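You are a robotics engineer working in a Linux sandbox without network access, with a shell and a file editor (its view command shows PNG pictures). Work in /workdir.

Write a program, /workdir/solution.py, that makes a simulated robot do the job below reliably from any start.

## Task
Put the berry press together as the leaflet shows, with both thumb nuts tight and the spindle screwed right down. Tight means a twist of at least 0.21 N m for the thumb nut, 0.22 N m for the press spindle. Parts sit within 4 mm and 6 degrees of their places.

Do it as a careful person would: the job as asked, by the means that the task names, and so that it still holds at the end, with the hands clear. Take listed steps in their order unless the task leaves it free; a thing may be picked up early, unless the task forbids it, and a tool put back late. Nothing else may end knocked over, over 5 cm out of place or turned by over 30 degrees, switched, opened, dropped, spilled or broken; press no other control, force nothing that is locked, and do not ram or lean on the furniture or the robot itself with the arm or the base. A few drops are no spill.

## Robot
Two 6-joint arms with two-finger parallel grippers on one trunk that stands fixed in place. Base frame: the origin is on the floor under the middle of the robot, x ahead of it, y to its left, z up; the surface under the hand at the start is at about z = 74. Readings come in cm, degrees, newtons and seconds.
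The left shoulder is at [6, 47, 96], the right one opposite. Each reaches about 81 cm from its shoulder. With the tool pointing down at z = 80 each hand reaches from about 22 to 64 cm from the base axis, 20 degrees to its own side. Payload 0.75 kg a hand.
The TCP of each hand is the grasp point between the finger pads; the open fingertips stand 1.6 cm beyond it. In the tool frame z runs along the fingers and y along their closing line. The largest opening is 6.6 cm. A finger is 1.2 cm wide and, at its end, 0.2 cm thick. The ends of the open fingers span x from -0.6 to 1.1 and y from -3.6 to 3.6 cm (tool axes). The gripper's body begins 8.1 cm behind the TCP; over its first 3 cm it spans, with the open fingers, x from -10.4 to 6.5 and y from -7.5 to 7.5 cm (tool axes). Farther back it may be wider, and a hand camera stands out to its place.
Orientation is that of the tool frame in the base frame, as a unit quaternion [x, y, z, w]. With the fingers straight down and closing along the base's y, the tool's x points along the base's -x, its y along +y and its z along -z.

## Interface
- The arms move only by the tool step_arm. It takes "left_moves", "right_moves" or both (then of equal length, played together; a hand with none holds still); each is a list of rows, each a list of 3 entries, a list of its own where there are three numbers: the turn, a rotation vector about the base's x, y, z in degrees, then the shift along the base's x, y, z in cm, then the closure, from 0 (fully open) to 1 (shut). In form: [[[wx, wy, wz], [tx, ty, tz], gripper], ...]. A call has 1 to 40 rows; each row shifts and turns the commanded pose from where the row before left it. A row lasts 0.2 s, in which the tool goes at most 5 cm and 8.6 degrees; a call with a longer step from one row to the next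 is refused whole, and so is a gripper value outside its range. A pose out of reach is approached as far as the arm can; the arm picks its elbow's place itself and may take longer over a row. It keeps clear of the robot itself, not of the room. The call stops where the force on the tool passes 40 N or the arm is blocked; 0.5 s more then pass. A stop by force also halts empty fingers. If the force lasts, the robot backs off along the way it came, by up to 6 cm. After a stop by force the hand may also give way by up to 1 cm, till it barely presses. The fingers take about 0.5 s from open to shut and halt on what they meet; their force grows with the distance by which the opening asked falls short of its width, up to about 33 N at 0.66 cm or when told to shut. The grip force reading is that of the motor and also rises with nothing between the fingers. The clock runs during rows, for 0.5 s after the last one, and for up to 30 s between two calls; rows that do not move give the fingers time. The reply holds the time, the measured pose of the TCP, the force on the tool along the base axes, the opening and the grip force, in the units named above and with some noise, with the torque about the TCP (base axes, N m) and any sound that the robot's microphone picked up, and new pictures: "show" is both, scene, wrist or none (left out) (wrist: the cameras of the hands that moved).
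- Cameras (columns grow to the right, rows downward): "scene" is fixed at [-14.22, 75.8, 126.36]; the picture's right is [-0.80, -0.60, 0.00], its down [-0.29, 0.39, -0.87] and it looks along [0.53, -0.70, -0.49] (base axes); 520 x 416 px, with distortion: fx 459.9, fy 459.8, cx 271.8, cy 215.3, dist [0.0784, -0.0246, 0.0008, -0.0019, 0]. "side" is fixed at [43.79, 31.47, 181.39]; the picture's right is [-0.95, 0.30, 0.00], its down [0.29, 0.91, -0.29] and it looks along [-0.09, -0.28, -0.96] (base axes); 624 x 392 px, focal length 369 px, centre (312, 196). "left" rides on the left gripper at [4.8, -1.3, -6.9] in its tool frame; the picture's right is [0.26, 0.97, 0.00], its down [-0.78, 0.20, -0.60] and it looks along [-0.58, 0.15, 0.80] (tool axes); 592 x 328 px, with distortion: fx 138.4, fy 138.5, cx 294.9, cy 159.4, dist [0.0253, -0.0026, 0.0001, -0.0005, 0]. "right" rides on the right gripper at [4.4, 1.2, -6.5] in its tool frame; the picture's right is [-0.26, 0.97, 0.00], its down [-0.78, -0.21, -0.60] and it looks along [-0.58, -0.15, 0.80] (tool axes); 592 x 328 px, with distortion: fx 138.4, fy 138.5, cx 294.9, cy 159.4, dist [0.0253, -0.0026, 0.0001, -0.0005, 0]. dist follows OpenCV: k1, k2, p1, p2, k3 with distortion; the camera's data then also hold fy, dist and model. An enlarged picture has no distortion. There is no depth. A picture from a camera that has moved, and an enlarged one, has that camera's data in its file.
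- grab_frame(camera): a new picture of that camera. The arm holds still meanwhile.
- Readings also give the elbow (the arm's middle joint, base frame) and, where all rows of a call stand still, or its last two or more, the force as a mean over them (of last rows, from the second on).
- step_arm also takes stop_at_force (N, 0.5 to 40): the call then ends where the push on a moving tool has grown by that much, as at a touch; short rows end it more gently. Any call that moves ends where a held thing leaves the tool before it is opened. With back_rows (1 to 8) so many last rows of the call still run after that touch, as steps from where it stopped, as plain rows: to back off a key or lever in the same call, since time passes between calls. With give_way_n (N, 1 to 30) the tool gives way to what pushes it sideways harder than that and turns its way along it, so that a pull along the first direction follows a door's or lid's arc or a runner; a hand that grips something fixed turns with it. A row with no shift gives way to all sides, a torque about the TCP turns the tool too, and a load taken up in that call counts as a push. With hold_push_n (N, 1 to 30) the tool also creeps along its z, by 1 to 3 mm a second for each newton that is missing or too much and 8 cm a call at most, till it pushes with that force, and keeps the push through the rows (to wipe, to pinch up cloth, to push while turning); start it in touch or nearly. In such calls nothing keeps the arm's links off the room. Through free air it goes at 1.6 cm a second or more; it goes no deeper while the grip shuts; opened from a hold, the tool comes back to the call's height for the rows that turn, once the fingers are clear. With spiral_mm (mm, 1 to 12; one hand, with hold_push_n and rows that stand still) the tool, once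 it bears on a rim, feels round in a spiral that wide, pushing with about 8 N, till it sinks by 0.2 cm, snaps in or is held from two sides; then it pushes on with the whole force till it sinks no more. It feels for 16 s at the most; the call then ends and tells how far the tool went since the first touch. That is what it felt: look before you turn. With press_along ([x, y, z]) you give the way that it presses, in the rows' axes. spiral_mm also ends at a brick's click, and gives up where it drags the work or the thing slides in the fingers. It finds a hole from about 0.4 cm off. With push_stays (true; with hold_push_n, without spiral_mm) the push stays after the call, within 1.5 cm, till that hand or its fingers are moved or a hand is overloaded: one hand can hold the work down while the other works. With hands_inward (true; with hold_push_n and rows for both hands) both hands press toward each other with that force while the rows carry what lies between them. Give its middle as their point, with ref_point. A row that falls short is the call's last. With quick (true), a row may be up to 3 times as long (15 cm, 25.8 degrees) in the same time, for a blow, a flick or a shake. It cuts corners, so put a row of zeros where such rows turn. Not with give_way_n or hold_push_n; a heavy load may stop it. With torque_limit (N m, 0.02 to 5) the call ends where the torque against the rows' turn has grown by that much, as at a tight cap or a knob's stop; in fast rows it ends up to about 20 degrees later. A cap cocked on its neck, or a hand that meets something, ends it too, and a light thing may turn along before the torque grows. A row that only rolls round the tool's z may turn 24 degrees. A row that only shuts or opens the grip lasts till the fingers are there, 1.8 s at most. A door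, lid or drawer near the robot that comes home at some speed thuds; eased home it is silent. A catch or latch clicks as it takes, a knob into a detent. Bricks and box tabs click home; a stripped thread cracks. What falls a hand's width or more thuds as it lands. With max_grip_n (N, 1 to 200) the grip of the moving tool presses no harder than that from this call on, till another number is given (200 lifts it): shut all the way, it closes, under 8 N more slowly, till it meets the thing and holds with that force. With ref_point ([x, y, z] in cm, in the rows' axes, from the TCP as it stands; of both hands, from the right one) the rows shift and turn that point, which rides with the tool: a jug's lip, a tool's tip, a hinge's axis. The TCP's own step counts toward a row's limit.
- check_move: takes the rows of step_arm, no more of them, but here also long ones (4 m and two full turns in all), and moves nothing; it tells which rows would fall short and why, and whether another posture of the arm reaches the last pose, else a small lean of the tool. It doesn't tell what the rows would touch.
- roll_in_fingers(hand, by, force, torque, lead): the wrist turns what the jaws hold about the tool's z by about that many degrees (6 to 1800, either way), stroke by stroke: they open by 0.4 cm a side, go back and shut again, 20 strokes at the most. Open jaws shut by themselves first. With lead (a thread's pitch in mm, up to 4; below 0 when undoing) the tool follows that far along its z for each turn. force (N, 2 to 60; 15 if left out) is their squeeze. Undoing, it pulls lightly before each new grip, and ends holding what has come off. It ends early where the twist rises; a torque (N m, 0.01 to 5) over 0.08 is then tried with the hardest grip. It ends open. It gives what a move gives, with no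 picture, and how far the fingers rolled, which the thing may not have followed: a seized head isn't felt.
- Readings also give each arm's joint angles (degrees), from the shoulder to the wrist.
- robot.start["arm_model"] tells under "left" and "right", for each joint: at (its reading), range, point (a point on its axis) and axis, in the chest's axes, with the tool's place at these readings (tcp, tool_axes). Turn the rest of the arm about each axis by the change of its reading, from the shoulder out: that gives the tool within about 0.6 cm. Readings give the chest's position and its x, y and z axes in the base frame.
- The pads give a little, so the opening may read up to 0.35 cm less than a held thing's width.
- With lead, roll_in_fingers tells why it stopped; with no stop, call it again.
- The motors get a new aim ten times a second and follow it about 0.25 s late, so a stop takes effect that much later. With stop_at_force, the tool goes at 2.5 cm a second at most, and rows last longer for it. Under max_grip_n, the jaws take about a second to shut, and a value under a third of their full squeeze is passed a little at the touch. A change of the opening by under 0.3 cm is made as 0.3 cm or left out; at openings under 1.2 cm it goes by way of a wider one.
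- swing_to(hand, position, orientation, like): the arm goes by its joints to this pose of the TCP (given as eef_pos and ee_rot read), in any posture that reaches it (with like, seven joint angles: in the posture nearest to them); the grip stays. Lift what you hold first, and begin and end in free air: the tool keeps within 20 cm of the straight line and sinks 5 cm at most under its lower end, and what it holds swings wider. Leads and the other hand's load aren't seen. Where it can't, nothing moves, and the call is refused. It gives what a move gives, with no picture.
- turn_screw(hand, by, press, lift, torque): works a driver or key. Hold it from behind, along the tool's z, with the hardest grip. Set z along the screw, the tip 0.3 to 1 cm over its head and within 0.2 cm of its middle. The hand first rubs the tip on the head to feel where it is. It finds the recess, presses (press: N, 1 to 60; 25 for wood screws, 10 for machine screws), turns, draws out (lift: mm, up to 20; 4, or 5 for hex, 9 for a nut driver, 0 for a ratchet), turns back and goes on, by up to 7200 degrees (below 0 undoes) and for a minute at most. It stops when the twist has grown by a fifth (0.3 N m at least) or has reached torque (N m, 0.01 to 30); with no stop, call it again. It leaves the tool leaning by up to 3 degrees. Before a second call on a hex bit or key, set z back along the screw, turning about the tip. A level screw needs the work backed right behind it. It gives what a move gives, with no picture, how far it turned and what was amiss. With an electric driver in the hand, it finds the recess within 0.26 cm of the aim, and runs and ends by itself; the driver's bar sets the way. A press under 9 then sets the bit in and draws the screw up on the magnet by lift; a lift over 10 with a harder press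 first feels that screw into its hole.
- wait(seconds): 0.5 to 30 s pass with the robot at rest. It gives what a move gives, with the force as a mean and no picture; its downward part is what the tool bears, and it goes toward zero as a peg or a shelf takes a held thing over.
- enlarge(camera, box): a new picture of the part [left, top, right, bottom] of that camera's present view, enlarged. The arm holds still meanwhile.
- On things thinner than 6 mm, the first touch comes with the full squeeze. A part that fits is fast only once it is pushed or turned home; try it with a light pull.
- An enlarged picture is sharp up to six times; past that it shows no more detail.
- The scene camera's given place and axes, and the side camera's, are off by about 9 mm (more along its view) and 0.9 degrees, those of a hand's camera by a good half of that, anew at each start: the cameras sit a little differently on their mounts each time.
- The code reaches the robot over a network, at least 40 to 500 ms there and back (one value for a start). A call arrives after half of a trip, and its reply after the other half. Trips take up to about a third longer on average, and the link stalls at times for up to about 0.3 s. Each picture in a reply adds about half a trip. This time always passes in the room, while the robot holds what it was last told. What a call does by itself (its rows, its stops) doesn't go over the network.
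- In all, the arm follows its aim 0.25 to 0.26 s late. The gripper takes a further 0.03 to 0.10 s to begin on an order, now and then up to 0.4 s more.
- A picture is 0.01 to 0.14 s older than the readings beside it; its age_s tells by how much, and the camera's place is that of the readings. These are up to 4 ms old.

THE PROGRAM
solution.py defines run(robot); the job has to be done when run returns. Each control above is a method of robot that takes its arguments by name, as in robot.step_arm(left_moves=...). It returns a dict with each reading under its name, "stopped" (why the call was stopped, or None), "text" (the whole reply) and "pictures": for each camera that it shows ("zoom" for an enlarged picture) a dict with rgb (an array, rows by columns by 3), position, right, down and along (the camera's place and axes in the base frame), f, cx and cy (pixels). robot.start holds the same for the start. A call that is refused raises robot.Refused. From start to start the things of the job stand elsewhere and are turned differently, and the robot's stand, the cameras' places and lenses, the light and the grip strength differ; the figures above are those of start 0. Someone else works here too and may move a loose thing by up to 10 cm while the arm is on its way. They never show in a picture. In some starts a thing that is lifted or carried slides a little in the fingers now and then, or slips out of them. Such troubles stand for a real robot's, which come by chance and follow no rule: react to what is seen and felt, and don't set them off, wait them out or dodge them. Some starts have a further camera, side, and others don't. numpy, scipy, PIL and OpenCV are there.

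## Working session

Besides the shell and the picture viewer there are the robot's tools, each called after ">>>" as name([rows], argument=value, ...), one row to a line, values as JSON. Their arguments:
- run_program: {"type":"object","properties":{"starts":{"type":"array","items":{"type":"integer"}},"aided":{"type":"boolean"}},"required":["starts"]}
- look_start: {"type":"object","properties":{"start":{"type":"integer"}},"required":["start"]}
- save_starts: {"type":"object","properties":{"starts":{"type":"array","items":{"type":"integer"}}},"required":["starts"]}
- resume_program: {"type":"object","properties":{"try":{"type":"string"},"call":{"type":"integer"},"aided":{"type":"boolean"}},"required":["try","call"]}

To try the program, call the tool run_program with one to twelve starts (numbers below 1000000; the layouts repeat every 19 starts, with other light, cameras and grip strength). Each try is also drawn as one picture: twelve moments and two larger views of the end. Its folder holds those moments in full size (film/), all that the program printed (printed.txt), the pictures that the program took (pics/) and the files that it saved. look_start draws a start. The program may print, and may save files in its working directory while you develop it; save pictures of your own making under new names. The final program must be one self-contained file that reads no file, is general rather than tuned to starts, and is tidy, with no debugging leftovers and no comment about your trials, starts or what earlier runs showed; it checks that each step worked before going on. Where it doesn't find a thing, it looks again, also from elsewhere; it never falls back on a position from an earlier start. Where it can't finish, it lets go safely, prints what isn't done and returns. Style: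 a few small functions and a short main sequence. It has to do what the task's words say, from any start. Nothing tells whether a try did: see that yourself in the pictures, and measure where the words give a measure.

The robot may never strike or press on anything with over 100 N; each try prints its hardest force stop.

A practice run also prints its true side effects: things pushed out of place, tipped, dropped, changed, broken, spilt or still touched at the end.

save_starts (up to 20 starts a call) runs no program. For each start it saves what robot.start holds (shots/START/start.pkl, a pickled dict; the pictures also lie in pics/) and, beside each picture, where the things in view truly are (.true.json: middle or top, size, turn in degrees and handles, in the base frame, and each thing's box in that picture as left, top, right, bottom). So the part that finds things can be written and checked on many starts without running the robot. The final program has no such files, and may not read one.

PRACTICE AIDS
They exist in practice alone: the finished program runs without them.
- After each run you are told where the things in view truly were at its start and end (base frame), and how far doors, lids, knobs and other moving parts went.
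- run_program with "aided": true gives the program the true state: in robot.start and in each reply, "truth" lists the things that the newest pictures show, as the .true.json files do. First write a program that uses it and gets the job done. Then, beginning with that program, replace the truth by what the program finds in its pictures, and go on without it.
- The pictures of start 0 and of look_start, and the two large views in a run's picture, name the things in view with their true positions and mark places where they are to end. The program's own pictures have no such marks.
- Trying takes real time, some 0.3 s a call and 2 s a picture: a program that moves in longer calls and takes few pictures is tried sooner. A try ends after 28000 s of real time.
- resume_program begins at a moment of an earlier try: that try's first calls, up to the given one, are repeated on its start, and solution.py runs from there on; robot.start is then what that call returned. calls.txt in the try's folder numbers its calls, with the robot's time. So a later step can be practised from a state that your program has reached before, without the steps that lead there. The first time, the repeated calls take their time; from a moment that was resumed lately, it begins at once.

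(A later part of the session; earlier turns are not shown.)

View /workdir/runs/039_start93/film.png

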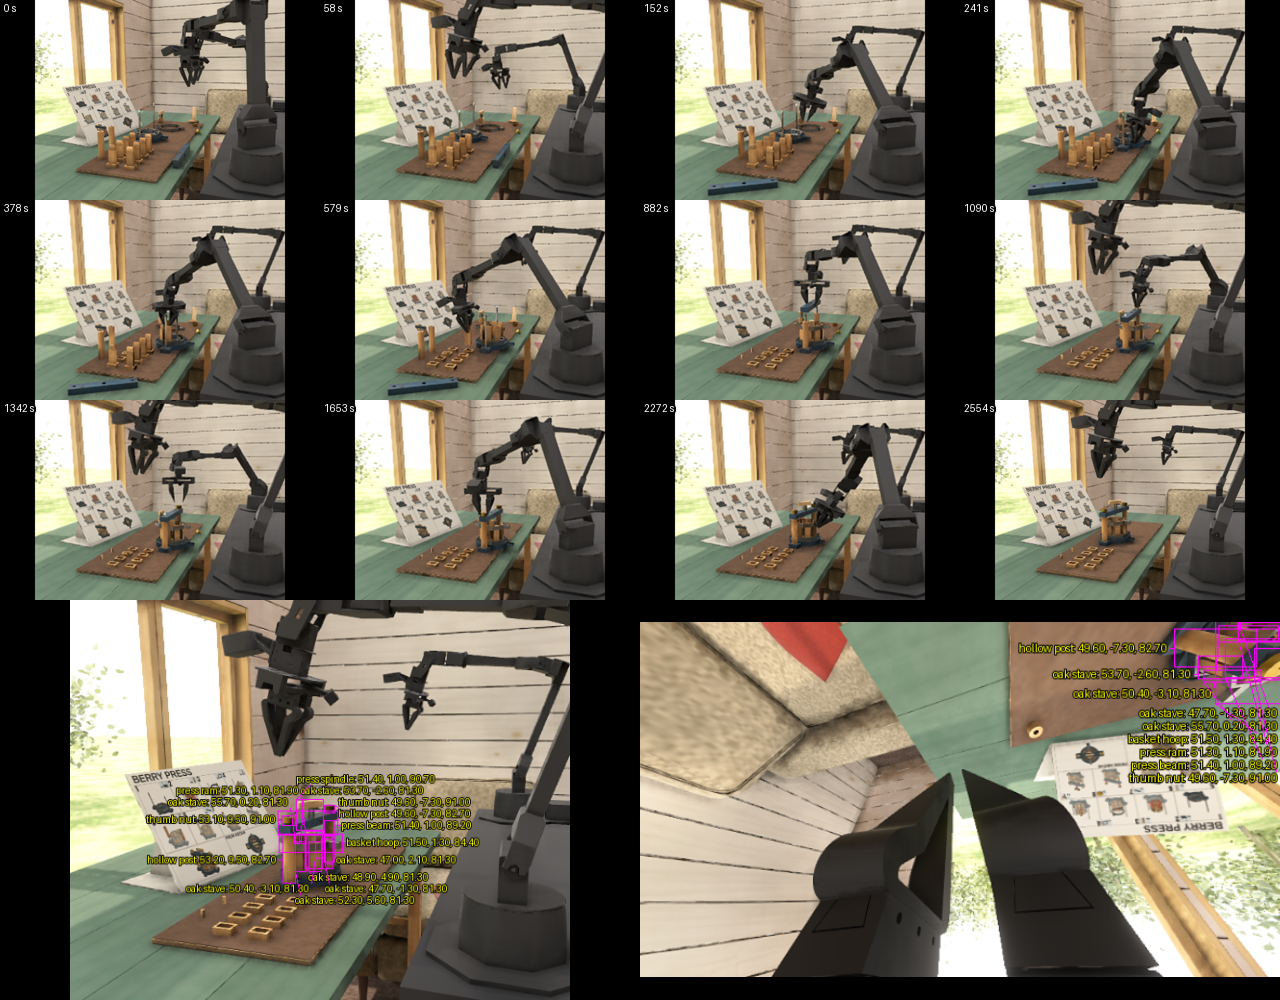

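```bash
cd /workdir; n=$(grep -n "DONE tighten spindle" runs/039_start93/log.txt | cut -d: -f1); tail -n +$n runs/039_start93/log.txt | grep -vE "pin |open |CHECK" | cut -c1-175 | head -150
```

```text
[1223 2007s] DONE tighten spindle mishaps 0 cpu 314 rss 343
[1223 2007s] PLAN base [-15.02   4.86   8.21] left 0.0 tilt 26>26 to [-8.91  3.1   0.01] [-53.  45.  92.  35.  25.  43.]
[1225 2016s]   follow 33 miss [-0.27  0.04  0.24 -0.18  0.34  0.24] F [ 1.1 -1.5  4. ] M [0.2  0.13 0.18] lead [0.54 0.54]
[1228 2016s] look l b0.51 q0.69 hand [ 0.14  0.1  -0.06 -0.06 -0.11  0.22] base [-0.01  0.01 -0.02 -0.    0.02  0.  ] at [-15.03   4.87   8.19] lean 0.0  base [-13.64   4.76  
[1229 2020s]    send [-23.42  11.88  10.1 ] F [-3.7  5.4  2.4] 0.84
[1229 2020s]   follow 1 miss [ 0.11 -0.32  0.22 -0.39 -0.4   0.1 ] F [-3.7  5.4  2.4] M [0.17 0.1  0.17] lead [ 0.57 -0.36]
[1230 2021s]    send [-23.49  12.14   9.92] F [ 3.8 -7.5 -2. ] 0.84
[1230 2021s]   follow 1 miss [ 0.03 -0.06  0.04 -0.15 -0.3  -0.01] F [ 3.8 -7.5 -2. ] M [0.2  0.11 0.17] lead [-0.56  0.56]
[1231 2024s]   follow 11 miss [ 0.17 -0.04  0.13 -0.15 -0.21 -0.23] F [-3.9  5.3  4.4] M [0.24 0.05 0.16] lead [ 0.72 -0.33]
[1233 2026s]    send [-20.1    9.57   2.99] F [-4.2  6.8  2.9] 0.0
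[1233 2026s]   follow 1 miss [ 0.22 -0.12  0.22 -0.32 -0.44  0.02] F [-4.2  6.8  2.9] M [-0.28  0.02 -0.09] lead [ 0.49 -0.57]
[1234 2027s]    send [-20.13   9.37   2.75] F [-11.8  13.9   4.3] 0.0
[1235 2028s]    send [-20.21   9.22   2.45] F [-19.3  18.5   8. ] 0.0
[1236 2029s]    send [-20.14   9.16   2.41] F [-22.9  20.8  10.3] 0.0
[1237 2031s]    send [-18.88   8.82   2.83] F [-13.   12.3   1.6] 0.0
[1238 2032s]    send [-18.81   8.79   2.8 ] F [-25.2  27.3  10.6] 0.0
[1239 2033s] STOPPED stopped in row 2 (left hand): the force on the tool passed its limit at 40 N (the readings are from after the stop); the commanded pose is now the measure
[1239 2033s]    send [-18.85   8.63   2.67] F [ 3.2 -3.5 -1.2] 0.0
[1239 2033s] HAUL [ 3.9  -3.13 -0.  ] [ 1.86 -1.37 -0.11 -0.1   0.46  1.53] F [ 3.2 -3.5 -1.2] 0.0
[1241 2037s]   follow 11 miss [ 0.18 -0.05  0.19 -0.31 -0.11  0.05] F [ 5.  -7.5 -5.2] M [-0.23 -0.11 -0.15] lead [-1.12  0.26]
[1244 2037s] look l b0.38 q0.75 hand [ 0.09  0.07 -0.01 -0.23  0.12 -0.13] base [-0.38  0.44 -0.   -0.   -0.01 -3.37] at [-13.54   4.01   8.19] lean 0.0  base [-12.16   3.82  
[1244 2037s] PLAN base [-13.54   4.01   8.19] left 0.0 tilt 38>38 to [-7.39  2.32 -0.01] [ -59.   50.   86.   59.   40. -109.]
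[1245 2047s]   follow 22 miss [-0.19  0.15 -0.36 -0.17  0.27 -0.34] F [ 0.4 -0.4  3.2] M [ 0.18 -0.1   0.1 ] lead [0.54 0.36]
[1248 2047s] look l b0.47 q0.71 hand [ 0.06  0.09  0.01  0.03 -0.03 -0.09] base [-0.02  0.05  0.01 -0.01  0.02  0.03] at [-13.56   4.07   8.2 ] lean 0.0  base [-12.18   3.88  
[1249 2050s]    send [-19.1    9.27  10.8 ] F [-3.   6.8  1.6] 0.79
[1249 2050s]   follow 1 miss [-0.05 -0.2   0.11 -0.17 -0.29 -0.31] F [-3.   6.8  1.6] M [-0.16  0.13 -0.02] lead [ 0.48 -0.46]
[1250 2054s]   follow 11 miss [ 0.02 -0.04  0.03 -0.1  -0.05  0.05] F [-2.2  3.4  3.4] M [0.14 0.   0.17] lead [ 0.56 -0.14]
[1252 2056s]    send [-18.63   8.93   2.79] F [-3.9  7.3  3.2] 0.0
[1252 2056s]   follow 1 miss [ 0.02 -0.01  0.1  -0.13  0.06 -0.05] F [-3.9  7.3  3.2] M [ 0.08 -0.1   0.02] lead [ 0.5  -0.57]
[1253 2057s]    send [-18.5    8.9    2.48] F [-11.2  15.1   5.5] 0.0
[1254 2058s]    send [-18.46   8.91   2.42] F [-17.7  20.9   7.8] 0.0
[1255 2059s]    send [-18.27   8.79   2.24] F [-19.5  21.6   8.2] 0.0
[1256 2060s] STOPPED stopped in row 3 (left hand): the force on the tool passed its limit at 40 N (the readings are from after the stop); the commanded pose is now the measure
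[1256 2060s]    send [-18.07   8.58   2.26] F [ 3.8 -4.6 -1.9] 0.0
[1256 2060s] HAUL [ 3.78 -3.27 -0.  ] [ 0.96 -0.69 -0.43  0.29  0.4   0.7 ] F [ 3.8 -4.6 -1.9] 0.0
[1258 2065s]   follow 11 miss [ 0.01  0.08  0.06  0.21 -0.23 -0.01] F [ 1.  -0.4 -6. ] M [-0.13 -0.02 -0.17] lead [-1.11 -0.54]
[1261 2065s] look l b0.45 q0.69 hand [-0.05 -0.02 -0.03 -0.06 -0.01  0.03] base [-0.53  0.26 -0.   -0.01  0.01  0.74] at [-13.13   3.62   8.2 ] lean 0.0  base [-11.75   3.45  
[1261 2065s] PLAN base [-13.13   3.62   8.2 ] left 0.0 tilt 26>26 to [-6.95  2.04  0.  ] [-51.  47.  88.  28.  26.  54.]
[1262 2076s]   follow 24 miss [-0.12  0.08 -0.08  0.12 -0.19  0.05] F [ 5.1 -8.1 -3.6] M [-0.14  0.02 -0.01] lead [-0.86  0.49]
[1265 2076s] look l b0.52 q0.70 hand [ 0.06 -0.08 -0.06 -0.25  0.06  0.07] base [ 0.04 -0.11 -0.03 -0.01 -0.07 -0.05] at [-13.1    3.51   8.17] lean 0.1  base [-11.71   3.34  
[1266 2079s]    send [-21.27  11.3    9.81] F [-3.4  4.2 -0.1] 0.79
[1266 2079s]   follow 1 miss [-0.01  0.07 -0.04  0.03 -0.12  0.19] F [-3.4  4.2 -0.1] M [0.15 0.02 0.07] lead [ 0.14 -0.49]
[1267 2082s]   follow 10 miss [ 0.05 -0.01 -0.03 -0.01  0.25 -0.02] F [-4.7  5.8  4.5] M [0.21 0.06 0.15] lead [ 0.77 -0.37]
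[1269 2084s]    send [-18.     8.66   2.81] F [-4.9  6.1  3. ] 0.0
[1269 2084s]   follow 1 miss [ 0.17  0.03  0.18 -0.27 -0.3   0.02] F [-4.9  6.1  3. ] M [ 0.1  -0.02  0.02] lead [ 0.51 -0.52]
[1270 2086s]    send [-17.91   8.36   2.57] F [-12.   12.8   4.5] 0.0
[1271 2087s]    send [-18.     8.23   2.29] F [-16.4  15.9   8.9] 0.0
[1272 2088s]    send [-17.98   8.18   2.22] F [-23.6  23.2  10.5] 0.0
[1273 2089s]    send [-16.81   7.77   2.58] F [-13.6  15.1   0.9] 0.0
[1274 2090s]    send [-16.77   7.69   2.56] F [-25.8  27.7  10.4] 0.0
[1275 2091s] STOPPED stopped in row 2 (left hand): the force on the tool passed its limit at 40 N (the readings are from after the stop); the commanded pose is now the measure
[1275 2091s]    send [-16.81   7.7    2.52] F [-0.3  0.6  1.3] 0.0
[1275 2091s] HAUL [ 3.75 -3.3  -0.  ] [ 1.73 -1.26 -0.12  0.32  0.52  1.52] F [-0.3  0.6  1.3] 0.0
[1277 2096s]   follow 11 miss [ 0.19 -0.1   0.33 -0.5  -0.41 -0.16] F [ 6.1 -7.8 -5.1] M [-0.21 -0.13 -0.12] lead [-1.17  0.31]
[1280 2096s] look l b0.21 q0.71 hand [ 0.03  0.11  0.05 -0.25  0.02  0.12] base [-0.69  0.63 -0.   -0.    0.01 -3.12] at [-12.05   2.96   8.18] lean 0.1  base [-10.67   2.71 -
[1280 2096s] PLAN base [-12.05   2.96   8.18] left 0.0 tilt 38>38 to [-5.82  1.48 -0.02] [-57.  52.  84.  60.  38.  74.]
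[1281 2103s]   follow 12 miss [-0.21  0.05 -0.25  0.18  0.3   0.27] F [-3.5  8.2  1.4] M [-0.25  0.1  -0.08] lead [ 0.49 -0.58]
[1284 2103s] look l b0.60 q0.73 hand [ 0.06  0.14  0.05 -0.08  0.26  0.19] base [-0.03  0.07  0.01  0.04  0.07  0.15] at [-12.07   3.02   8.19] lean 0.0  base [-10.7    2.78  
[1285 2106s]    send [-17.89   8.69  10.29] F [ 0.7 -1.7  3.9] 0.79
[1285 2106s]   follow 1 miss [-0.07  0.04 -0.03  0.51 -0.23 -0.26] F [ 0.7 -1.7  3.9] M [0.18 0.03 0.22] lead [0.65 0.54]
[1286 2109s]   follow 10 miss [-0.05 -0.02 -0.02  0.05 -0.14 -0.06] F [-4.3  5.8  4.1] M [ 0.16 -0.03  0.21] lead [ 0.65 -0.39]
[1288 2112s]    send [-17.42   8.23   2.43] F [-3.8  6.8  3.4] 0.0
[1288 2112s]   follow 1 miss [ 0.13 -0.11  0.17 -0.27 -0.05  0.02] F [-3.8  6.8  3.4] M [-0.07  0.03  0.04] lead [ 0.52 -0.5 ]
[1289 2113s]    send [-17.24   8.12   2.21] F [-8.1 12.4  4.7] 0.0
[1290 2114s]    send [-17.14   8.15   2.03] F [-14.6  17.    7.7] 0.0
[1291 2115s]    send [-17.02   8.18   1.9 ] F [-22.5  26.9  10.4] 0.0
[1292 2116s] STOPPED stopped in row 3 (left hand): the force on the tool passed its limit at 40 N (the readings are from after the stop); the commanded pose is now the measure
[1292 2116s]    send [-17.01   8.22   1.89] F [-1.2  1.6  1.9] 0.0
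[1292 2116s] HAUL [ 3.64 -3.42 -0.  ] [ 0.91 -0.45 -0.38  0.4   0.61  1.82] F [-1.2  1.6  1.9] 0.0
[1294 2121s]   follow 11 miss [ 0.03 -0.12  0.36 -0.25 -0.32 -0.07] F [ 0.7 -0.3 -6.3] M [ 0.15 -0.01  0.15] lead [-1.18 -0.59]
[1297 2121s] look l b0.62 q0.70 hand [ 0.08  0.03  0.1  -0.16  0.1  -0.06] base [-0.89  0.44  0.   -0.01 -0.02  0.02] at [-12.06   3.01   8.19] lean 0.0  base [-10.69   2.77  
[1297 2121s] MISHAP the base does not move
[1297 2121s] PLAN base [-12.06   3.01   8.19] left 0.0 tilt 38>38 to [-5.85  1.51 -0.01] [-57.  52.  84.  60.  38.  74.]
[1298 2126s]   follow 3 miss [-0.09  0.15 -0.21  0.2   0.34 -0.16] F [ 5.4 -9.7 -3.8] M [0.12 0.05 0.17] lead [-0.99  0.5 ]
[1301 2126s] look l b0.64 q0.72 hand [ 0.07  0.01  0.05 -0.09  0.1   0.01] base [ 0.    0.01 -0.    0.02 -0.01  0.03] at [-12.06   3.01   8.19] lean 0.0  base [-10.68   2.77  
[1302 2130s]    send [-17.96   8.61  10.14] F [-0.3  0.1  3.3] 0.79
[1302 2130s]   follow 1 miss [-0.16 -0.02 -0.17  0.3  -0.04 -0.38] F [-0.3  0.1  3.3] M [0.13 0.06 0.16] lead [0.6  0.31]
[1303 2133s]   follow 10 miss [-0.04 -0.16 -0.01 -0.07  0.27 -0.16] F [-4.3  5.9  4.3] M [ 0.1  -0.07  0.19] lead [ 0.68 -0.38]
[1305 2135s]    send [-17.38   8.13   2.47] F [-4.6  7.2  3.5] 0.0
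[1305 2135s]   follow 1 miss [-0.01  0.04  0.05 -0.21 -0.23 -0.08] F [-4.6  7.2  3.5] M [ 0.03 -0.06 -0.04] lead [ 0.53 -0.57]
[1306 2136s]    send [-17.26   8.12   2.26] F [-11.3  14.9   4.4] 0.0
[1307 2137s]    send [-17.06   8.19   1.92] F [-17.   21.5   8.7] 0.0
[1308 2138s]    send [-16.86   8.07   1.87] F [-19.8  23.    8.5] 0.0
[1309 2139s] STOPPED stopped in row 3 (left hand): the force on the tool passed its limit at 40 N (the readings are from after the stop); the commanded pose is now the measure
[1309 2139s]    send [-16.74   7.99   1.93] F [ 1.4 -0.3  1.5] 0.0
[1309 2139s] HAUL [ 3.65 -3.41 -0.  ] [ 1.   -0.44 -0.49  0.15  0.45  1.49] F [ 1.4 -0.3  1.5] 0.0
[1311 2144s]   follow 11 miss [ 0.12 -0.07  0.3  -0.23 -0.33 -0.19] F [ 0.5  0.6 -6.7] M [-0.2  -0.03 -0.26] lead [-1.23 -0.7 ]
[1314 2144s] look l b0.67 q0.73 hand [ 0.05 -0.01  0.06 -0.17  0.11  0.  ] base [-0.73  0.13  0.   -0.02 -0.   -0.09] at [-11.79   2.71   8.19] lean 0.0  base [-10.41   2.46  
[1314 2144s] PLAN base [-11.79   2.71   8.19] left 0.0 tilt 26>26 to [-5.55  1.31 -0.01] [-51.  50.  82.  30.  31.  16.]
[1315 2153s]   follow 19 miss [-0.2   0.11 -0.2   0.01  0.24 -0.49] F [ 0.7 -1.7  3.6] M [0.19 0.15 0.15] lead [0.57 0.51]
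[1318 2153s] look l b0.57 q0.73 hand [ 0.03  0.01 -0.01  0.03  0.05  0.1 ] base [ 0.02  0.01  0.01 -0.01 -0.07  0.09] at [-11.77   2.71   8.2 ] lean 0.1  base [-10.39   2.47  
[1319 2156s]    send [-20.34   8.18   9.93] F [-3.6  5.6 -0.2] 0.79
[1319 2156s]   follow 1 miss [ 0.04 -0.05 -0.01 -0.12  0.09 -0.01] F [-3.6  5.6 -0.2] M [0.01 0.03 0.05] lead [ 0.18 -0.56]
[1320 2159s]   follow 10 miss [ 0.11  0.   -0.02 -0.25  0.01  0.07] F [-4.9  5.8  4. ] M [0.22 0.07 0.19] lead [ 0.72 -0.38]
[1322 2161s]    send [-16.42   7.89   2.83] F [-7.1  9.2  3.3] 0.0
[1322 2161s]   follow 1 miss [-0.04  0.01  0.09  0.09 -0.15  0.36] F [-7.1  9.2  3.3] M [-0.21 -0.07 -0.13] lead [ 0.6 -0.8]
[1323 2162s]    send [-16.42   7.78   2.41] F [-14.3  17.4   6.6] 0.0
[1324 2164s]    send [-16.43   7.73   2.32] F [-20.6  20.8  10.7] 0.0
[1325 2165s]    send [-16.42   7.7    2.29] F [-25.8  24.5  10.4] 0.0
[1326 2166s] STOPPED stopped in row 3 (left hand): the force on the tool passed its limit at 40 N (the readings are from after the stop); the commanded pose is now the measure
[1326 2166s]    send [-16.17   7.53   2.32] F [-0.3  0.3 -0.3] 0.0
[1326 2166s] HAUL [ 3.59 -3.48 -0.  ] [ 0.57 -0.7  -0.42  0.65  0.41  0.04] F [-0.3  0.3 -0.3] 0.0
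[1328 2170s]   follow 11 miss [-0.06  0.15 -0.06  0.03  0.36 -0.03] F [ 5.2 -7.2 -5.3] M [-0.22 -0.13 -0.11] lead [-1.21  0.17]
[1331 2170s] look l b0.50 q0.72 hand [ 0.01  0.11  0.01 -0.22 -0.09 -0.08] base [-0.25  0.43 -0.    0.02  0.01 -0.17] at [-11.45   2.44   8.2 ] lean 0.1  base [-10.07   2.2  -
[1331 2170s] PLAN base [-11.45   2.44   8.2 ] left 0.0 tilt 33>33 to [-5.19  1.13 -0.  ] [-55.  53.  79.  48.  39. -43.]
[1332 2177s]   follow 11 miss [-0.36  0.11 -0.32  0.41  0.42 -0.2 ] F [-4.1  9.4  0.4] M [-0.29  0.09 -0.05] lead [ 0.5  -0.62]
[1335 2177s] look l b0.53 q0.73 hand [-0.02  0.04  0.01 -0.15 -0.09 -0.  ] base [ 0.01 -0.04 -0.    0.01 -0.   -0.02] at [-11.45   2.41   8.19] lean 0.1  base [-10.07   2.16 -
[1336 2181s]   follow 3 miss [-0.21  0.03 -0.11  0.36  0.17 -0.19] F [ 0.4 -2.2  3.4] M [0.2  0.05 0.25] lead [0.59 0.52]
[1337 2184s]   follow 10 miss [0.12 0.01 0.05 0.1  0.16 0.27] F [ 0.2 -2.1  3.9] M [0.18 0.03 0.23] lead [0.75 0.53]
[1339 2186s]    send [-16.16   7.43   2.69] F [-6.4 10.   3.4] 0.0
[1339 2186s]   follow 1 miss [-0.04  0.02 -0.06 -0.15 -0.13  0.33] F [-6.4 10.   3.4] M [-0.14  0.   -0.14] lead [ 0.57 -0.81]
[1340 2188s]    send [-16.17   7.37   2.24] F [-13.6  17.3   3.8] 0.0
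[1341 2189s]    send [-16.12   7.36   2.  ] F [-18.9  22.5   3.9] 0.0
[1342 2190s]    send [-15.04   7.21   2.3 ] F [-11.3  14.4  -1. ] 0.0
[1343 2191s] STOPPED stopped in row 3 (left hand): the force on the tool passed its limit at 40 N (the readings are from after the stop); the commanded pose is now the measure
[1343 2191s]    send [-15.06   7.18   2.35] F [-1.   1.7  2.1] 0.0
[1343 2191s] HAUL [ 3.64 -3.43 -0.  ] [ 1.43 -0.57 -0.4   0.68  0.51  1.59] F [-1.   1.7  2.1] 0.0
[1345 2196s]   follow 11 miss [ 0.22 -0.08  0.33 -0.32 -0.4  -0.01] F [ 0.8 -0.2 -6.7] M [-0.22 -0.08 -0.19] lead [-1.36 -0.69]
[1348 2196s] look l b0.51 q0.70 hand [-0.04  0.12 -0.03 -0.14 -0.1   0.04] base [-0.74 -0.04 -0.   -0.01  0.01 -1.13] at [-10.75   1.83   8.2 ] lean 0.1  base [ -9.37   1.56 -
[1348 2196s] PLAN base [-10.75   1.83   8.2 ] left 0.0 tilt 38>38 to [-4.44  0.74 -0.  ] [ -55.   53.   80.   57.   38. -100.]
[1349 2204s]   follow 18 miss [-0.27  0.02 -0.28  0.05  0.33 -0.21] F [  5.3 -10.2  -3.9] M [0.19 0.07 0.24] lead [-1.06  0.47]
[1352 2204s] look l b0.52 q0.72 hand [ 0.05  0.07  0.01  0.01 -0.12 -0.15] base [-0.01  0.02  0.   -0.   -0.01  0.13] at [-10.76   1.85   8.2 ] lean 0.1  base [ -9.38   1.58 -
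[1353 2208s]    send [-15.84   7.6   10.72] F [-4.6  6.6  2.6] 0.79
[1353 2208s]   follow 1 miss [ 0.06  0.02  0.04  0.01  0.16 -0.05] F [-4.6  6.6  2.6] M [0.19 0.06 0.18] lead [ 0.69 -0.36]
[1354 2211s]   follow 11 miss [ 0.05  0.08  0.02  0.16 -0.06 -0.08] F [-3.9  6.7  4.3] M [ 0.23 -0.06  0.24] lead [ 0.72 -0.39]
[1356 2213s]    send [-15.38   7.16   2.87] F [-4.7  7.   3.2] 0.0
[1356 2213s]   follow 1 miss [ 0.06 -0.11  0.12 -0.36 -0.38 -0.01] F [-4.7  7.   3.2] M [-0.03  0.   -0.04] lead [ 0.51 -0.54]
[1357 2214s]    send [-15.18   7.1    2.6 ] F [-11.7  15.1   4.4] 0.0
[1358 2215s]    send [-15.13   7.09   2.51] F [-18.2  23.5  11.6] 0.0
[1359 2217s] STOPPED stopped in row 3 (left hand): the force on the tool passed its limit at 47 N (the readings are from after the stop); the commanded pose is now the measure
[1359 2217s]    send [-15.07   7.32   2.53] F [-1.4  2.2  1.8] 0.0
[1359 2217s] HAUL [ 3.58 -3.49 -0.  ] [ 0.73 -0.3  -0.22  0.44  0.4   2.45] F [-1.4  2.2  1.8] 0.0
[1361 2221s]   follow 11 miss [-0.02 -0.23  0.24 -0.34  0.09 -0.76] F [ 0.3 -0.  -6.5] M [-0.21 -0.07 -0.22] lead [-1.25 -0.67]
[1364 2221s] look l b0.50 q0.73 hand [-0.03 -0.   -0.05 -0.05 -0.03  0.16] base [-0.55  0.07 -0.   -0.02  0.   -0.1 ] at [-10.57   1.63   8.2 ] lean 0.1  base [ -9.19   1.35 -
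[1364 2221s] PLAN base [-10.57   1.63   8.2 ] left 0.0 tilt 38>38 to [-4.24  0.63 -0.  ] [-57.  57.  75.  54.  46.  32.]
[1365 2231s]   follow 23 miss [-0.1   0.08 -0.15  0.23  0.13 -0.  ] F [ 0.8 -2.   3.6] M [0.19 0.04 0.21] lead [0.61 0.54]
[1368 2231s] look l b0.59 q0.70 hand [-0.04  0.13 -0.04 -0.3   0.09  0.02] base [-0.01  0.03  0.    0.03  0.04  0.16] at [-10.57   1.65   8.2 ] lean 0.1  base [ -9.2    1.38 -
[1369 2234s]    send [-18.49   9.33   9.58] F [-2.6  5.4  1.2] 0.79
[1369 2234s]   follow 1 miss [-0.02 -0.1  -0.02 -0.17 -0.05 -0.15] F [-2.6  5.4  1.2] M [0.13 0.05 0.21] lead [ 0.34 -0.39]
[1370 2237s]   follow 10 miss [-0.1  -0.06  0.01 -0.07  0.04 -0.51] F [-4.7  7.3  4.2] M [0.16 0.   0.22] lead [ 0.71 -0.43]
[1372 2239s]    send [-15.82   6.44   2.43] F [-4.4  7.6  3.5] 0.0
[1372 2239s]   follow 1 miss [-0.05 -0.08  0.03 -0.48 -0.25  0.14] F [-4.4  7.6  3.5] M [-0.05  0.09  0.07] lead [ 0.58 -0.49]
[1373 2240s]    send [-15.5    6.2    2.34] F [-8.4 11.5  4.4] 0.0
[1374 2242s]    send [-15.52   6.14   2.17] F [-16.7  18.4   8.2] 0.0
[1375 2243s] STOPPED stopped in row 3 (left hand): the force on the tool passed its limit at 40 N (the readings are from after the stop); the commanded pose is now the measure
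[1375 2243s]    send [-15.53   6.15   2.13] F [-2.1  2.8  2.6] 0.0
[1375 2243s] HAUL [ 3.6  -3.47 -0.  ] [ 0.59 -0.72 -0.27  0.44  0.67  1.32] F [-2.1  2.8  2.6] 0.0
[1377 2248s]   follow 11 miss [ 0.18 -0.22  0.44 -0.71 -0.13 -0.06] F [ 5.4 -9.5 -5.3] M [-0.14 -0.03 -0.18] lead [-1.23  0.33]
[1380 2248s] look l b0.53 q0.70 hand [ 0.02  0.03  0.06 -0.22 -0.01  0.1 ] base [-0.59  0.72 -0.   -0.01 -0.01 -0.09] at [-10.57   1.65   8.2 ] lean 0.1  base [ -9.2    1.38 -
[1380 2248s] MISHAP the base does not move
```

```bash
cd /workdir; ls runs/038_start63 runs/038_start63/film | head -40; python -c "
import cv2
a=cv2.imread('runs/038_start63/film.png')[600:,60:580]; b=cv2.imread('start0/pics/000_scene.png')
a=cv2.resize(a,None,fx=1.9,fy=1.9,interpolation=cv2.INTER_CUBIC); b=cv2.resize(b,(int(b.shape[1]*a.shape[0]/b.shape[0]),a.shape[0]),interpolation=cv2.INTER_CUBIC)
import numpy as np; cv2.imwrite('/tmp/a.png',np.hstack([a,b]))"
```

```text
runs/038_start63:
calls.txt
ck128.pkl
ck212.pkl
ck266.pkl
ck384.pkl
ck453.pkl
ck68.pkl
film
film.png
log.txt
ov
pics
printed.txt
solution.py
st

runs/038_start63/film:
00_0s.png
01_24s.png
02_64s.png
03_87s.png
04_111s.png
05_159s.png
06_201s.png
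07_279s.png
08_349s.png
09_434s.png
10_598s.png
11_645s.png
```

View /tmp/a.png

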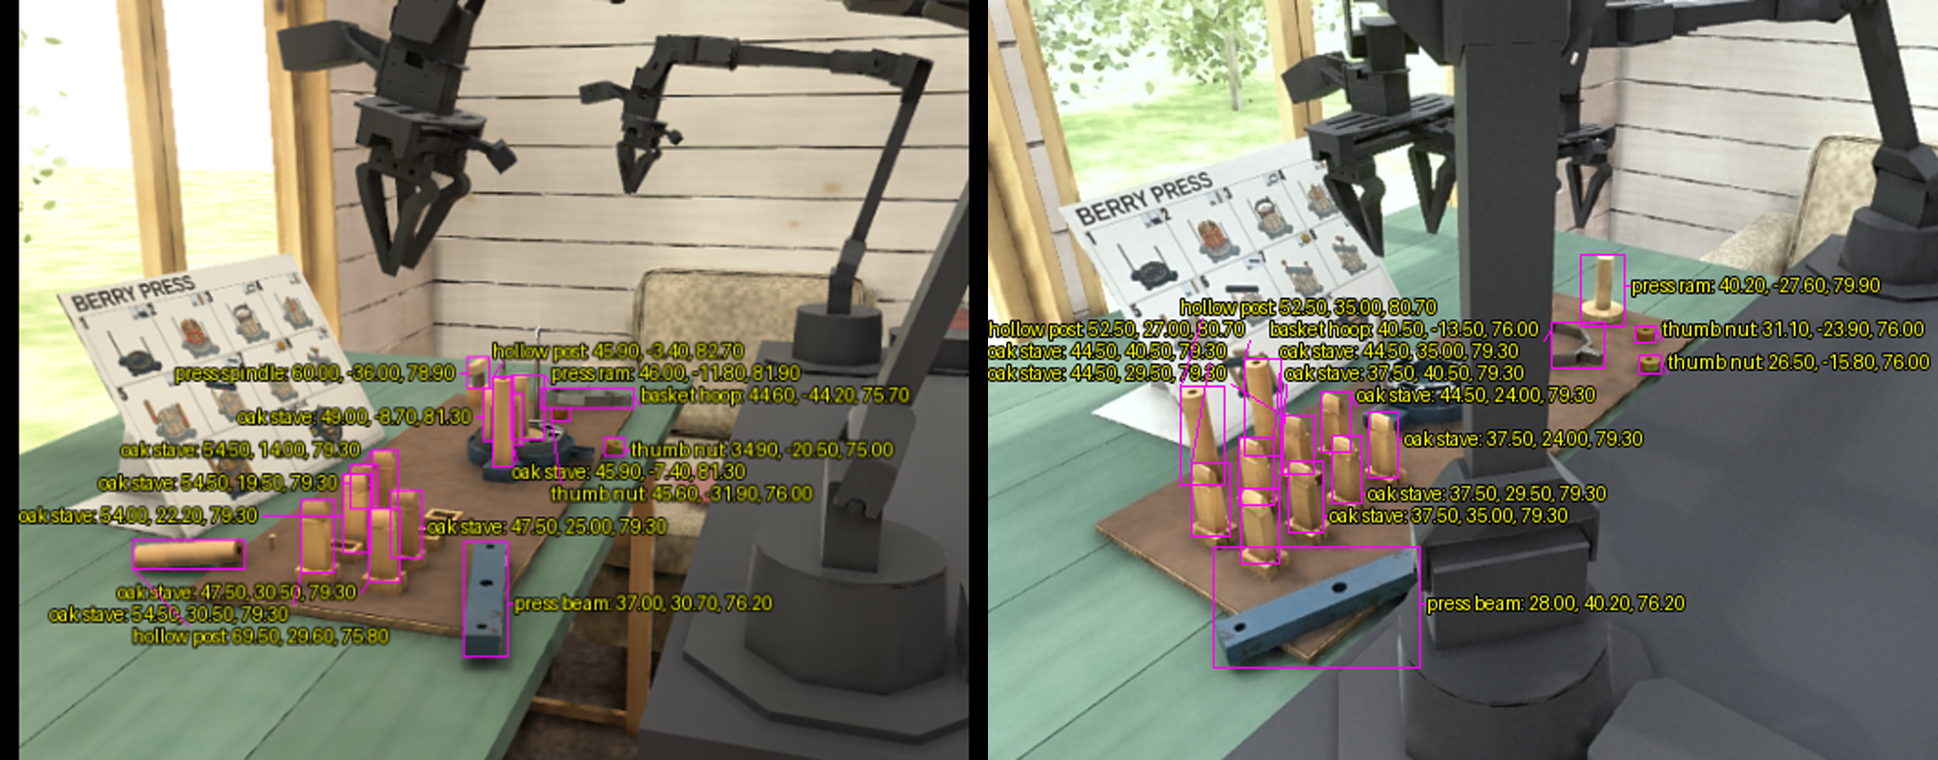

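```bash
cd /workdir; for s in 77 87 91 93; do echo "== $s"; grep -vE "pin |open |CHECK|send" runs/039_start$s/log.txt | grep -B4 -A1 -E "MISHAP the (nut|beam|hoop|ram)" | cut -c1-235; done
```

```text
== 77
[816 1281s]   follow 2 miss [-0.03  0.01  0.22 -0.09 -0.05  0.02] F [ 6.7 14.  -2.4] M [-0.16  0.18 -0.06] lead [-1.17  0.32] foot [-6.95 11.7  17.07]
[817 1282s]   follow 3 miss [ 0.05 -0.11  0.39  0.31 -0.33 -0.12] F [-3.6 -6.5  8.4] M [-0.35  0.06 -0.04] lead [2.25 0.75] foot [-6.86 11.59 16.4 ]
[818 1284s]   follow 2 miss [ 0.11  0.01  0.73  0.68 -0.38  0.05] F [ -8.8 -18.4   8.2] M [-0.37  0.05 -0.02] lead [2.7  0.17] foot [-6.8  11.72 16.33]
[821 1284s] look r b0.74 q0.81 hand [ 0.    0.08 -0.01  0.17 -0.01  0.05] nut [-0.06 -0.04  0.05 -3.14  1.89  0.05] at [-6.84 11.72 17.18] lean 2.9 true-est [-0.06 -0.02  0.02] tilt 2 yaw -52.0 base [-6.86  2.99  0.62]
[821 1284s] MISHAP the nut has slid in the fingers
[822 1287s]   follow 4 miss [-0.14  0.15  0.04  0.17 -0.27  0.18] F [ 1.1  2.4 -6.6] M [ 0.17 -0.16  0.05] lead [-1.59 -0.7 ] foot [-7.   11.85 18.45]
== 87
[513 798s] PLAN beam [-7.79 40.1   0.41] left 3.2 tilt 35>8 to [-5.41  3.09 13.  ] [-49.  49.  52.  -5.  77.  39.]
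[514 809s]   follow 21 miss [-0.02  0.07  0.1   0.07 -0.1  -0.37] F [2.6 0.5 3.7] M [-0.15  0.14 -0.17] lead [0.49 0.54]
[518 810s] look l b0.58 q0.05 hand [ 0.29 -0.06  0.09 -0.28 -0.41 -0.03] beam [ 0. -0. -0.  0.  0.  0.] at [-7.79 40.1   0.41] lean 33.8 true-est [ 3.99  6.3  -0.61] tilt 0 yaw 171.0 base [-5.41  3.08  1.63]
[518 810s] FORGET beam [-7.79 40.1   0.41] true-est [ 3.99  6.3  -0.61] tilt 0 yaw 171.0
[518 810s] MISHAP the beam is not where it was
[519 816s]   follow 11 miss [ 0.11  0.08  0.16 -0.32 -0.35  0.28] F [ 6.2  1.7 -0.3] M [-0.02 -0.25  0.16] lead [-0.56  0.24]
--
[719 1221s]   follow 1 miss [ 0.07  0.03  0.05  0.05 -0.14  0.17] F [2.3 1.  0.8] M [ 0.12 -0.11  0.02] lead [0.06 0.32]
[720 1223s]   follow 4 miss [ 0.08  0.01  0.15  0.04 -0.15  0.16] F [1.8 0.7 3.8] M [-0.09  0.2  -0.03] lead [0.5  0.47]
[722 1226s]   follow 3 miss [-0.05  0.19 -0.11  0.    0.   -0.09] F [ 0.3 -0.4 -8. ] M [ 0.21 -0.18 -0.05] lead [-1.04 -0.59] foot [-13.17 -32.86   1.91]
[723 1228s] STOPPED stopped in row 5 (right hand): the held thing left the tool; the commanded pose is now the measured one
[724 1229s] MISHAP the nut slipped out of the fingers
[724 1229s] FORGET nut [-13.24 -32.71   0.8 ] true-est [ 0.24  0.01 -0.  ] tilt 0 yaw -143.0
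== 91
[450 666s]   follow 1 miss [ 0.12  0.11  0.08  0.28 -0.2   0.04] F [1.6 1.7 2.7] M [-0.19  0.2  -0.03] lead [0.31 0.46]
[451 668s]   follow 4 miss [ 0.15  0.04  0.1   0.08 -0.43 -0.2 ] F [1.  0.7 3.8] M [-0.17  0.21 -0.07] lead [0.48 0.39]
[453 671s]   follow 3 miss [ 0.18  0.17 -0.07  0.1   0.06  0.17] F [-0.4 -0.2 -9.6] M [ 0.21 -0.03  0.  ] lead [-1.16 -0.71] foot [ -4.32 -20.38   1.94]
[454 673s] STOPPED stopped in row 5 (right hand): the held thing left the tool; the commanded pose is now the measured one
[455 674s] MISHAP the hoop slipped out of the fingers
[455 674s] FORGET hoop [ -4.12 -20.17   0.92] true-est [-0.68  0.07 -0.12] tilt 0 yaw -90.0
--
[467 686s] look r b0.65 q0.74 hand [-0.08  0.07 -0.04 -0.01  0.08  0.29] hoop [ 0.02 -0.01  0.01 -0.05  0.02  0.2 ] at [ -4.83 -20.21   0.84] lean 0.0 true-est [ 0.03  0.11 -0.04] tilt 0 yaw -90.0 base [-0.   -0.02  0.03]
[468 689s]   follow 1 miss [-0.09 -0.13  0.06  0.19  0.12 -0.14] F [1.  0.9 3.3] M [-0.13  0.2   0.04] lead [0.6  0.44]
[469 691s]   follow 4 miss [ 0.02 -0.03  0.06 -0.07 -0.07  0.22] F [0.7 0.4 2.8] M [-0.17  0.2   0.06] lead [0.52 0.33]
[471 694s] STOPPED stopped in row 5 (right hand): the held thing left the tool; the commanded pose is now the measured one
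[472 695s] MISHAP the hoop slipped out of the fingers
[472 695s] FORGET hoop [ -4.62 -20.17   0.85] true-est [-0.08  0.07 -0.05] tilt 0 yaw -90.0
--
[672 992s]   follow 5 miss [-0.16  0.16  0.11  0.39  0.26 -0.15] F [-0.7  1.5  3.1] M [ 0.2   0.13 -0.03] lead [0.56 0.11]
[673 994s]   follow 1 miss [ 0.01 -0.14  0.1  -0.16 -0.43  0.24] F [-3.7  5.8  3.2] M [ 0.15  0.02 -0.04] lead [ 0.54 -0.38]
[675 996s]   follow 3 miss [ 0.03 -0.04 -0.37 -0.09  0.07  0.03] F [ 4.5 -6.7 -9.9] M [-0.3  -0.23 -0.05] lead [-0.99  0.26] foot [-16.21  30.18   1.7 ]
[676 999s] STOPPED stopped in row 5 (left hand): the held thing left the tool; the commanded pose is now the measured one
[677 1000s] MISHAP the beam slipped out of the fingers
[677 1000s] FORGET beam [-15.98  30.01   1.18] true-est [-0.02 -0.01 -0.18] tilt 0 yaw 114.0
--
[790 1133s]   follow 3 miss [ 0.04 -0.04  0.42 -0.39 -0.26  0.15] F [0.3 0.2 0.4] M [ 0.22  0.03 -0.09] lead [1.14 0.64] foot [ 0.01 -0.1  16.43]
[791 1134s]   follow 2 miss [ 0.03 -0.04  0.53 -0.47 -0.38  0.02] F [ 1.5 -1.7  0.5] M [ 0.34  0.09 -0.15] lead [1.03 0.72] foot [-0.   -0.1  16.17]
[794 1134s] look l b0.66 q0.88 hand [ 0.08  0.11 -0.06  0.02  0.04  0.13] beam [ 0.08  0.12 -0.08  0.1   0.1   0.12] at [ 0.07  0.02 17.09] lean 0.5 true-est [ 0.03 -0.02  0.01] tilt 1 yaw -90.0 base [0.05 0.01 0.13]
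[795 1137s]   follow 3 miss [-0.01 -0.21  0.4  -0.25 -0.21 -0.38] F [ 0.7 -1.4 -9.7] M [-0.12 -0.09  0.09] lead [-1.26 -0.61] foot [ 0.06 -0.2  17.88]
[795 1137s] MISHAP the beam does not go down
[796 1139s]   follow 2 miss [ 0.12 -0.18  0.16 -0.37 -0.29  0.09] F [  1.5  -2.3 -10. ] M [-0.16 -0.08  0.13] lead [-1.4  -0.63] foot [ 0.19 -0.39 18.68]
--
[1089 1644s]   follow 19 miss [-0.02  0.2   0.47 -0.23 -0.29 -0.03] F [ 7.3 -0.2  4.4] M [0.08 0.11 0.  ] lead [-0.55  0.47]
[1090 1648s]   follow 14 miss [ 0.21  0.01  0.02  0.07 -0.27 -0.23] F [1.1 0.2 3.6] M [ 0.02  0.04 -0.07] lead [0.35 0.37]
[1093 1648s] look r b0.44 q0.00 hand [-0.13  0.08 -0.19 -0.02  0.15  0.41] nut [ 0. -0.  0.  0.  0.  0.] at [-16.74 -34.58   0.84] lean 0.8 true-est [ 8.44 -0.92 -0.04] tilt 0 yaw -107.0 base [0.06 0.1  0.57]
[1093 1648s] FORGET nut [-16.74 -34.58   0.84] true-est [ 8.44 -0.92 -0.04] tilt 0 yaw -107.0
[1093 1648s] MISHAP the nut is not where it was
[1094 1652s]   follow 10 miss [-0.11 -0.04 -0.05  0.02  0.06  0.53] F [ 0.8  0.4 -5. ] M [-0.02 -0.27  0.02] lead [-0.6  -0.59]
== 93
[486 657s] PLAN ram [-13.2  -41.02   4.57] right 2.4 tilt 16>38 to [-13.71   5.18   2.01] [ 60.  57.  54. -25.  42.  43.]
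[488 671s]   follow 43 miss [ 0.03 -0.07  0.25  0.28  0.31 -0.23] F [1.7 0.9 4.2] M [ 0.    0.26 -0.05] lead [0.59 0.59]
[492 672s] look r b0.90 q0.51 hand [-0.36  0.    0.39 -0.06 -0.25  0.05] ram [ 0.09 -0.16  0.25 -1.24 -0.81 -0.3 ] at [-13.17 -41.08   4.86] lean 20.2 true-est [-0.03 -0.12 -0.56] tilt 21 yaw -27.0 base [-13.7    5.18   1.51]
[492 672s] FORGET ram [-13.17 -41.08   4.86] true-est [-0.03 -0.12 -0.56] tilt 21 yaw -27.0
[492 672s] MISHAP the ram is not where it was
[493 676s]   follow 9 miss [ 0.21  0.    0.26  0.44 -0.75 -0.1 ] F [ 0.7  0.1 -5.3] M [ 0.   -0.3   0.01] lead [-0.88 -0.64]
```

```bash
cd /workdir && ls && wc -l dev/{core,world,arm,plan,see,act,main}.py && cat build.sh full.sh rs.sh
```

```text
bm.sh
build.sh
dev
dev_bak_0100
dev_bak_0330
dev_bak_039
dev_bak_0600
dev_bak_0945
dev_bak_1230
full.sh
lg.sh
lm.sh
m.sh
pics
rs.sh
runs
shots
solution.py
start0
  326 dev/core.py
  239 dev/world.py
  235 dev/arm.py
  251 dev/plan.py
  361 dev/see.py
  334 dev/act.py
   48 dev/main.py
 1794 total
#!/bin/bash
# usage: build.sh file1 file2 ... -> solution.py
( echo "import os; os.environ['OMP_NUM_THREADS']=os.environ['OPENBLAS_NUM_THREADS']='1'"; for f in "$@"; do grep -v -E '^from (vis|kin2|geo|base0|core|world|arm|plan|see|act|lab|main) import' dev/$f; done ) > solution.py
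#!/bin/bash
cd /workdir; ./build.sh core.py world.py arm.py plan.py see.py act.py main.py lab.py job.py e8.py && python solution.py && echo built
#!/bin/bash
# rs.sh RUN N [until] : build a resuming solution
cat > /workdir/dev/er.py <<P
UNTIL='$3'
@guarded
def run(robot):
    bench,*_=resume(robot,'$1/ck$2.pkl')
    print('left:',job(bench,False))
    withdraw(bench)
P
cd /workdir; ./build.sh core.py world.py arm.py plan.py see.py act.py main.py lab.py job.py er.py && python solution.py
```

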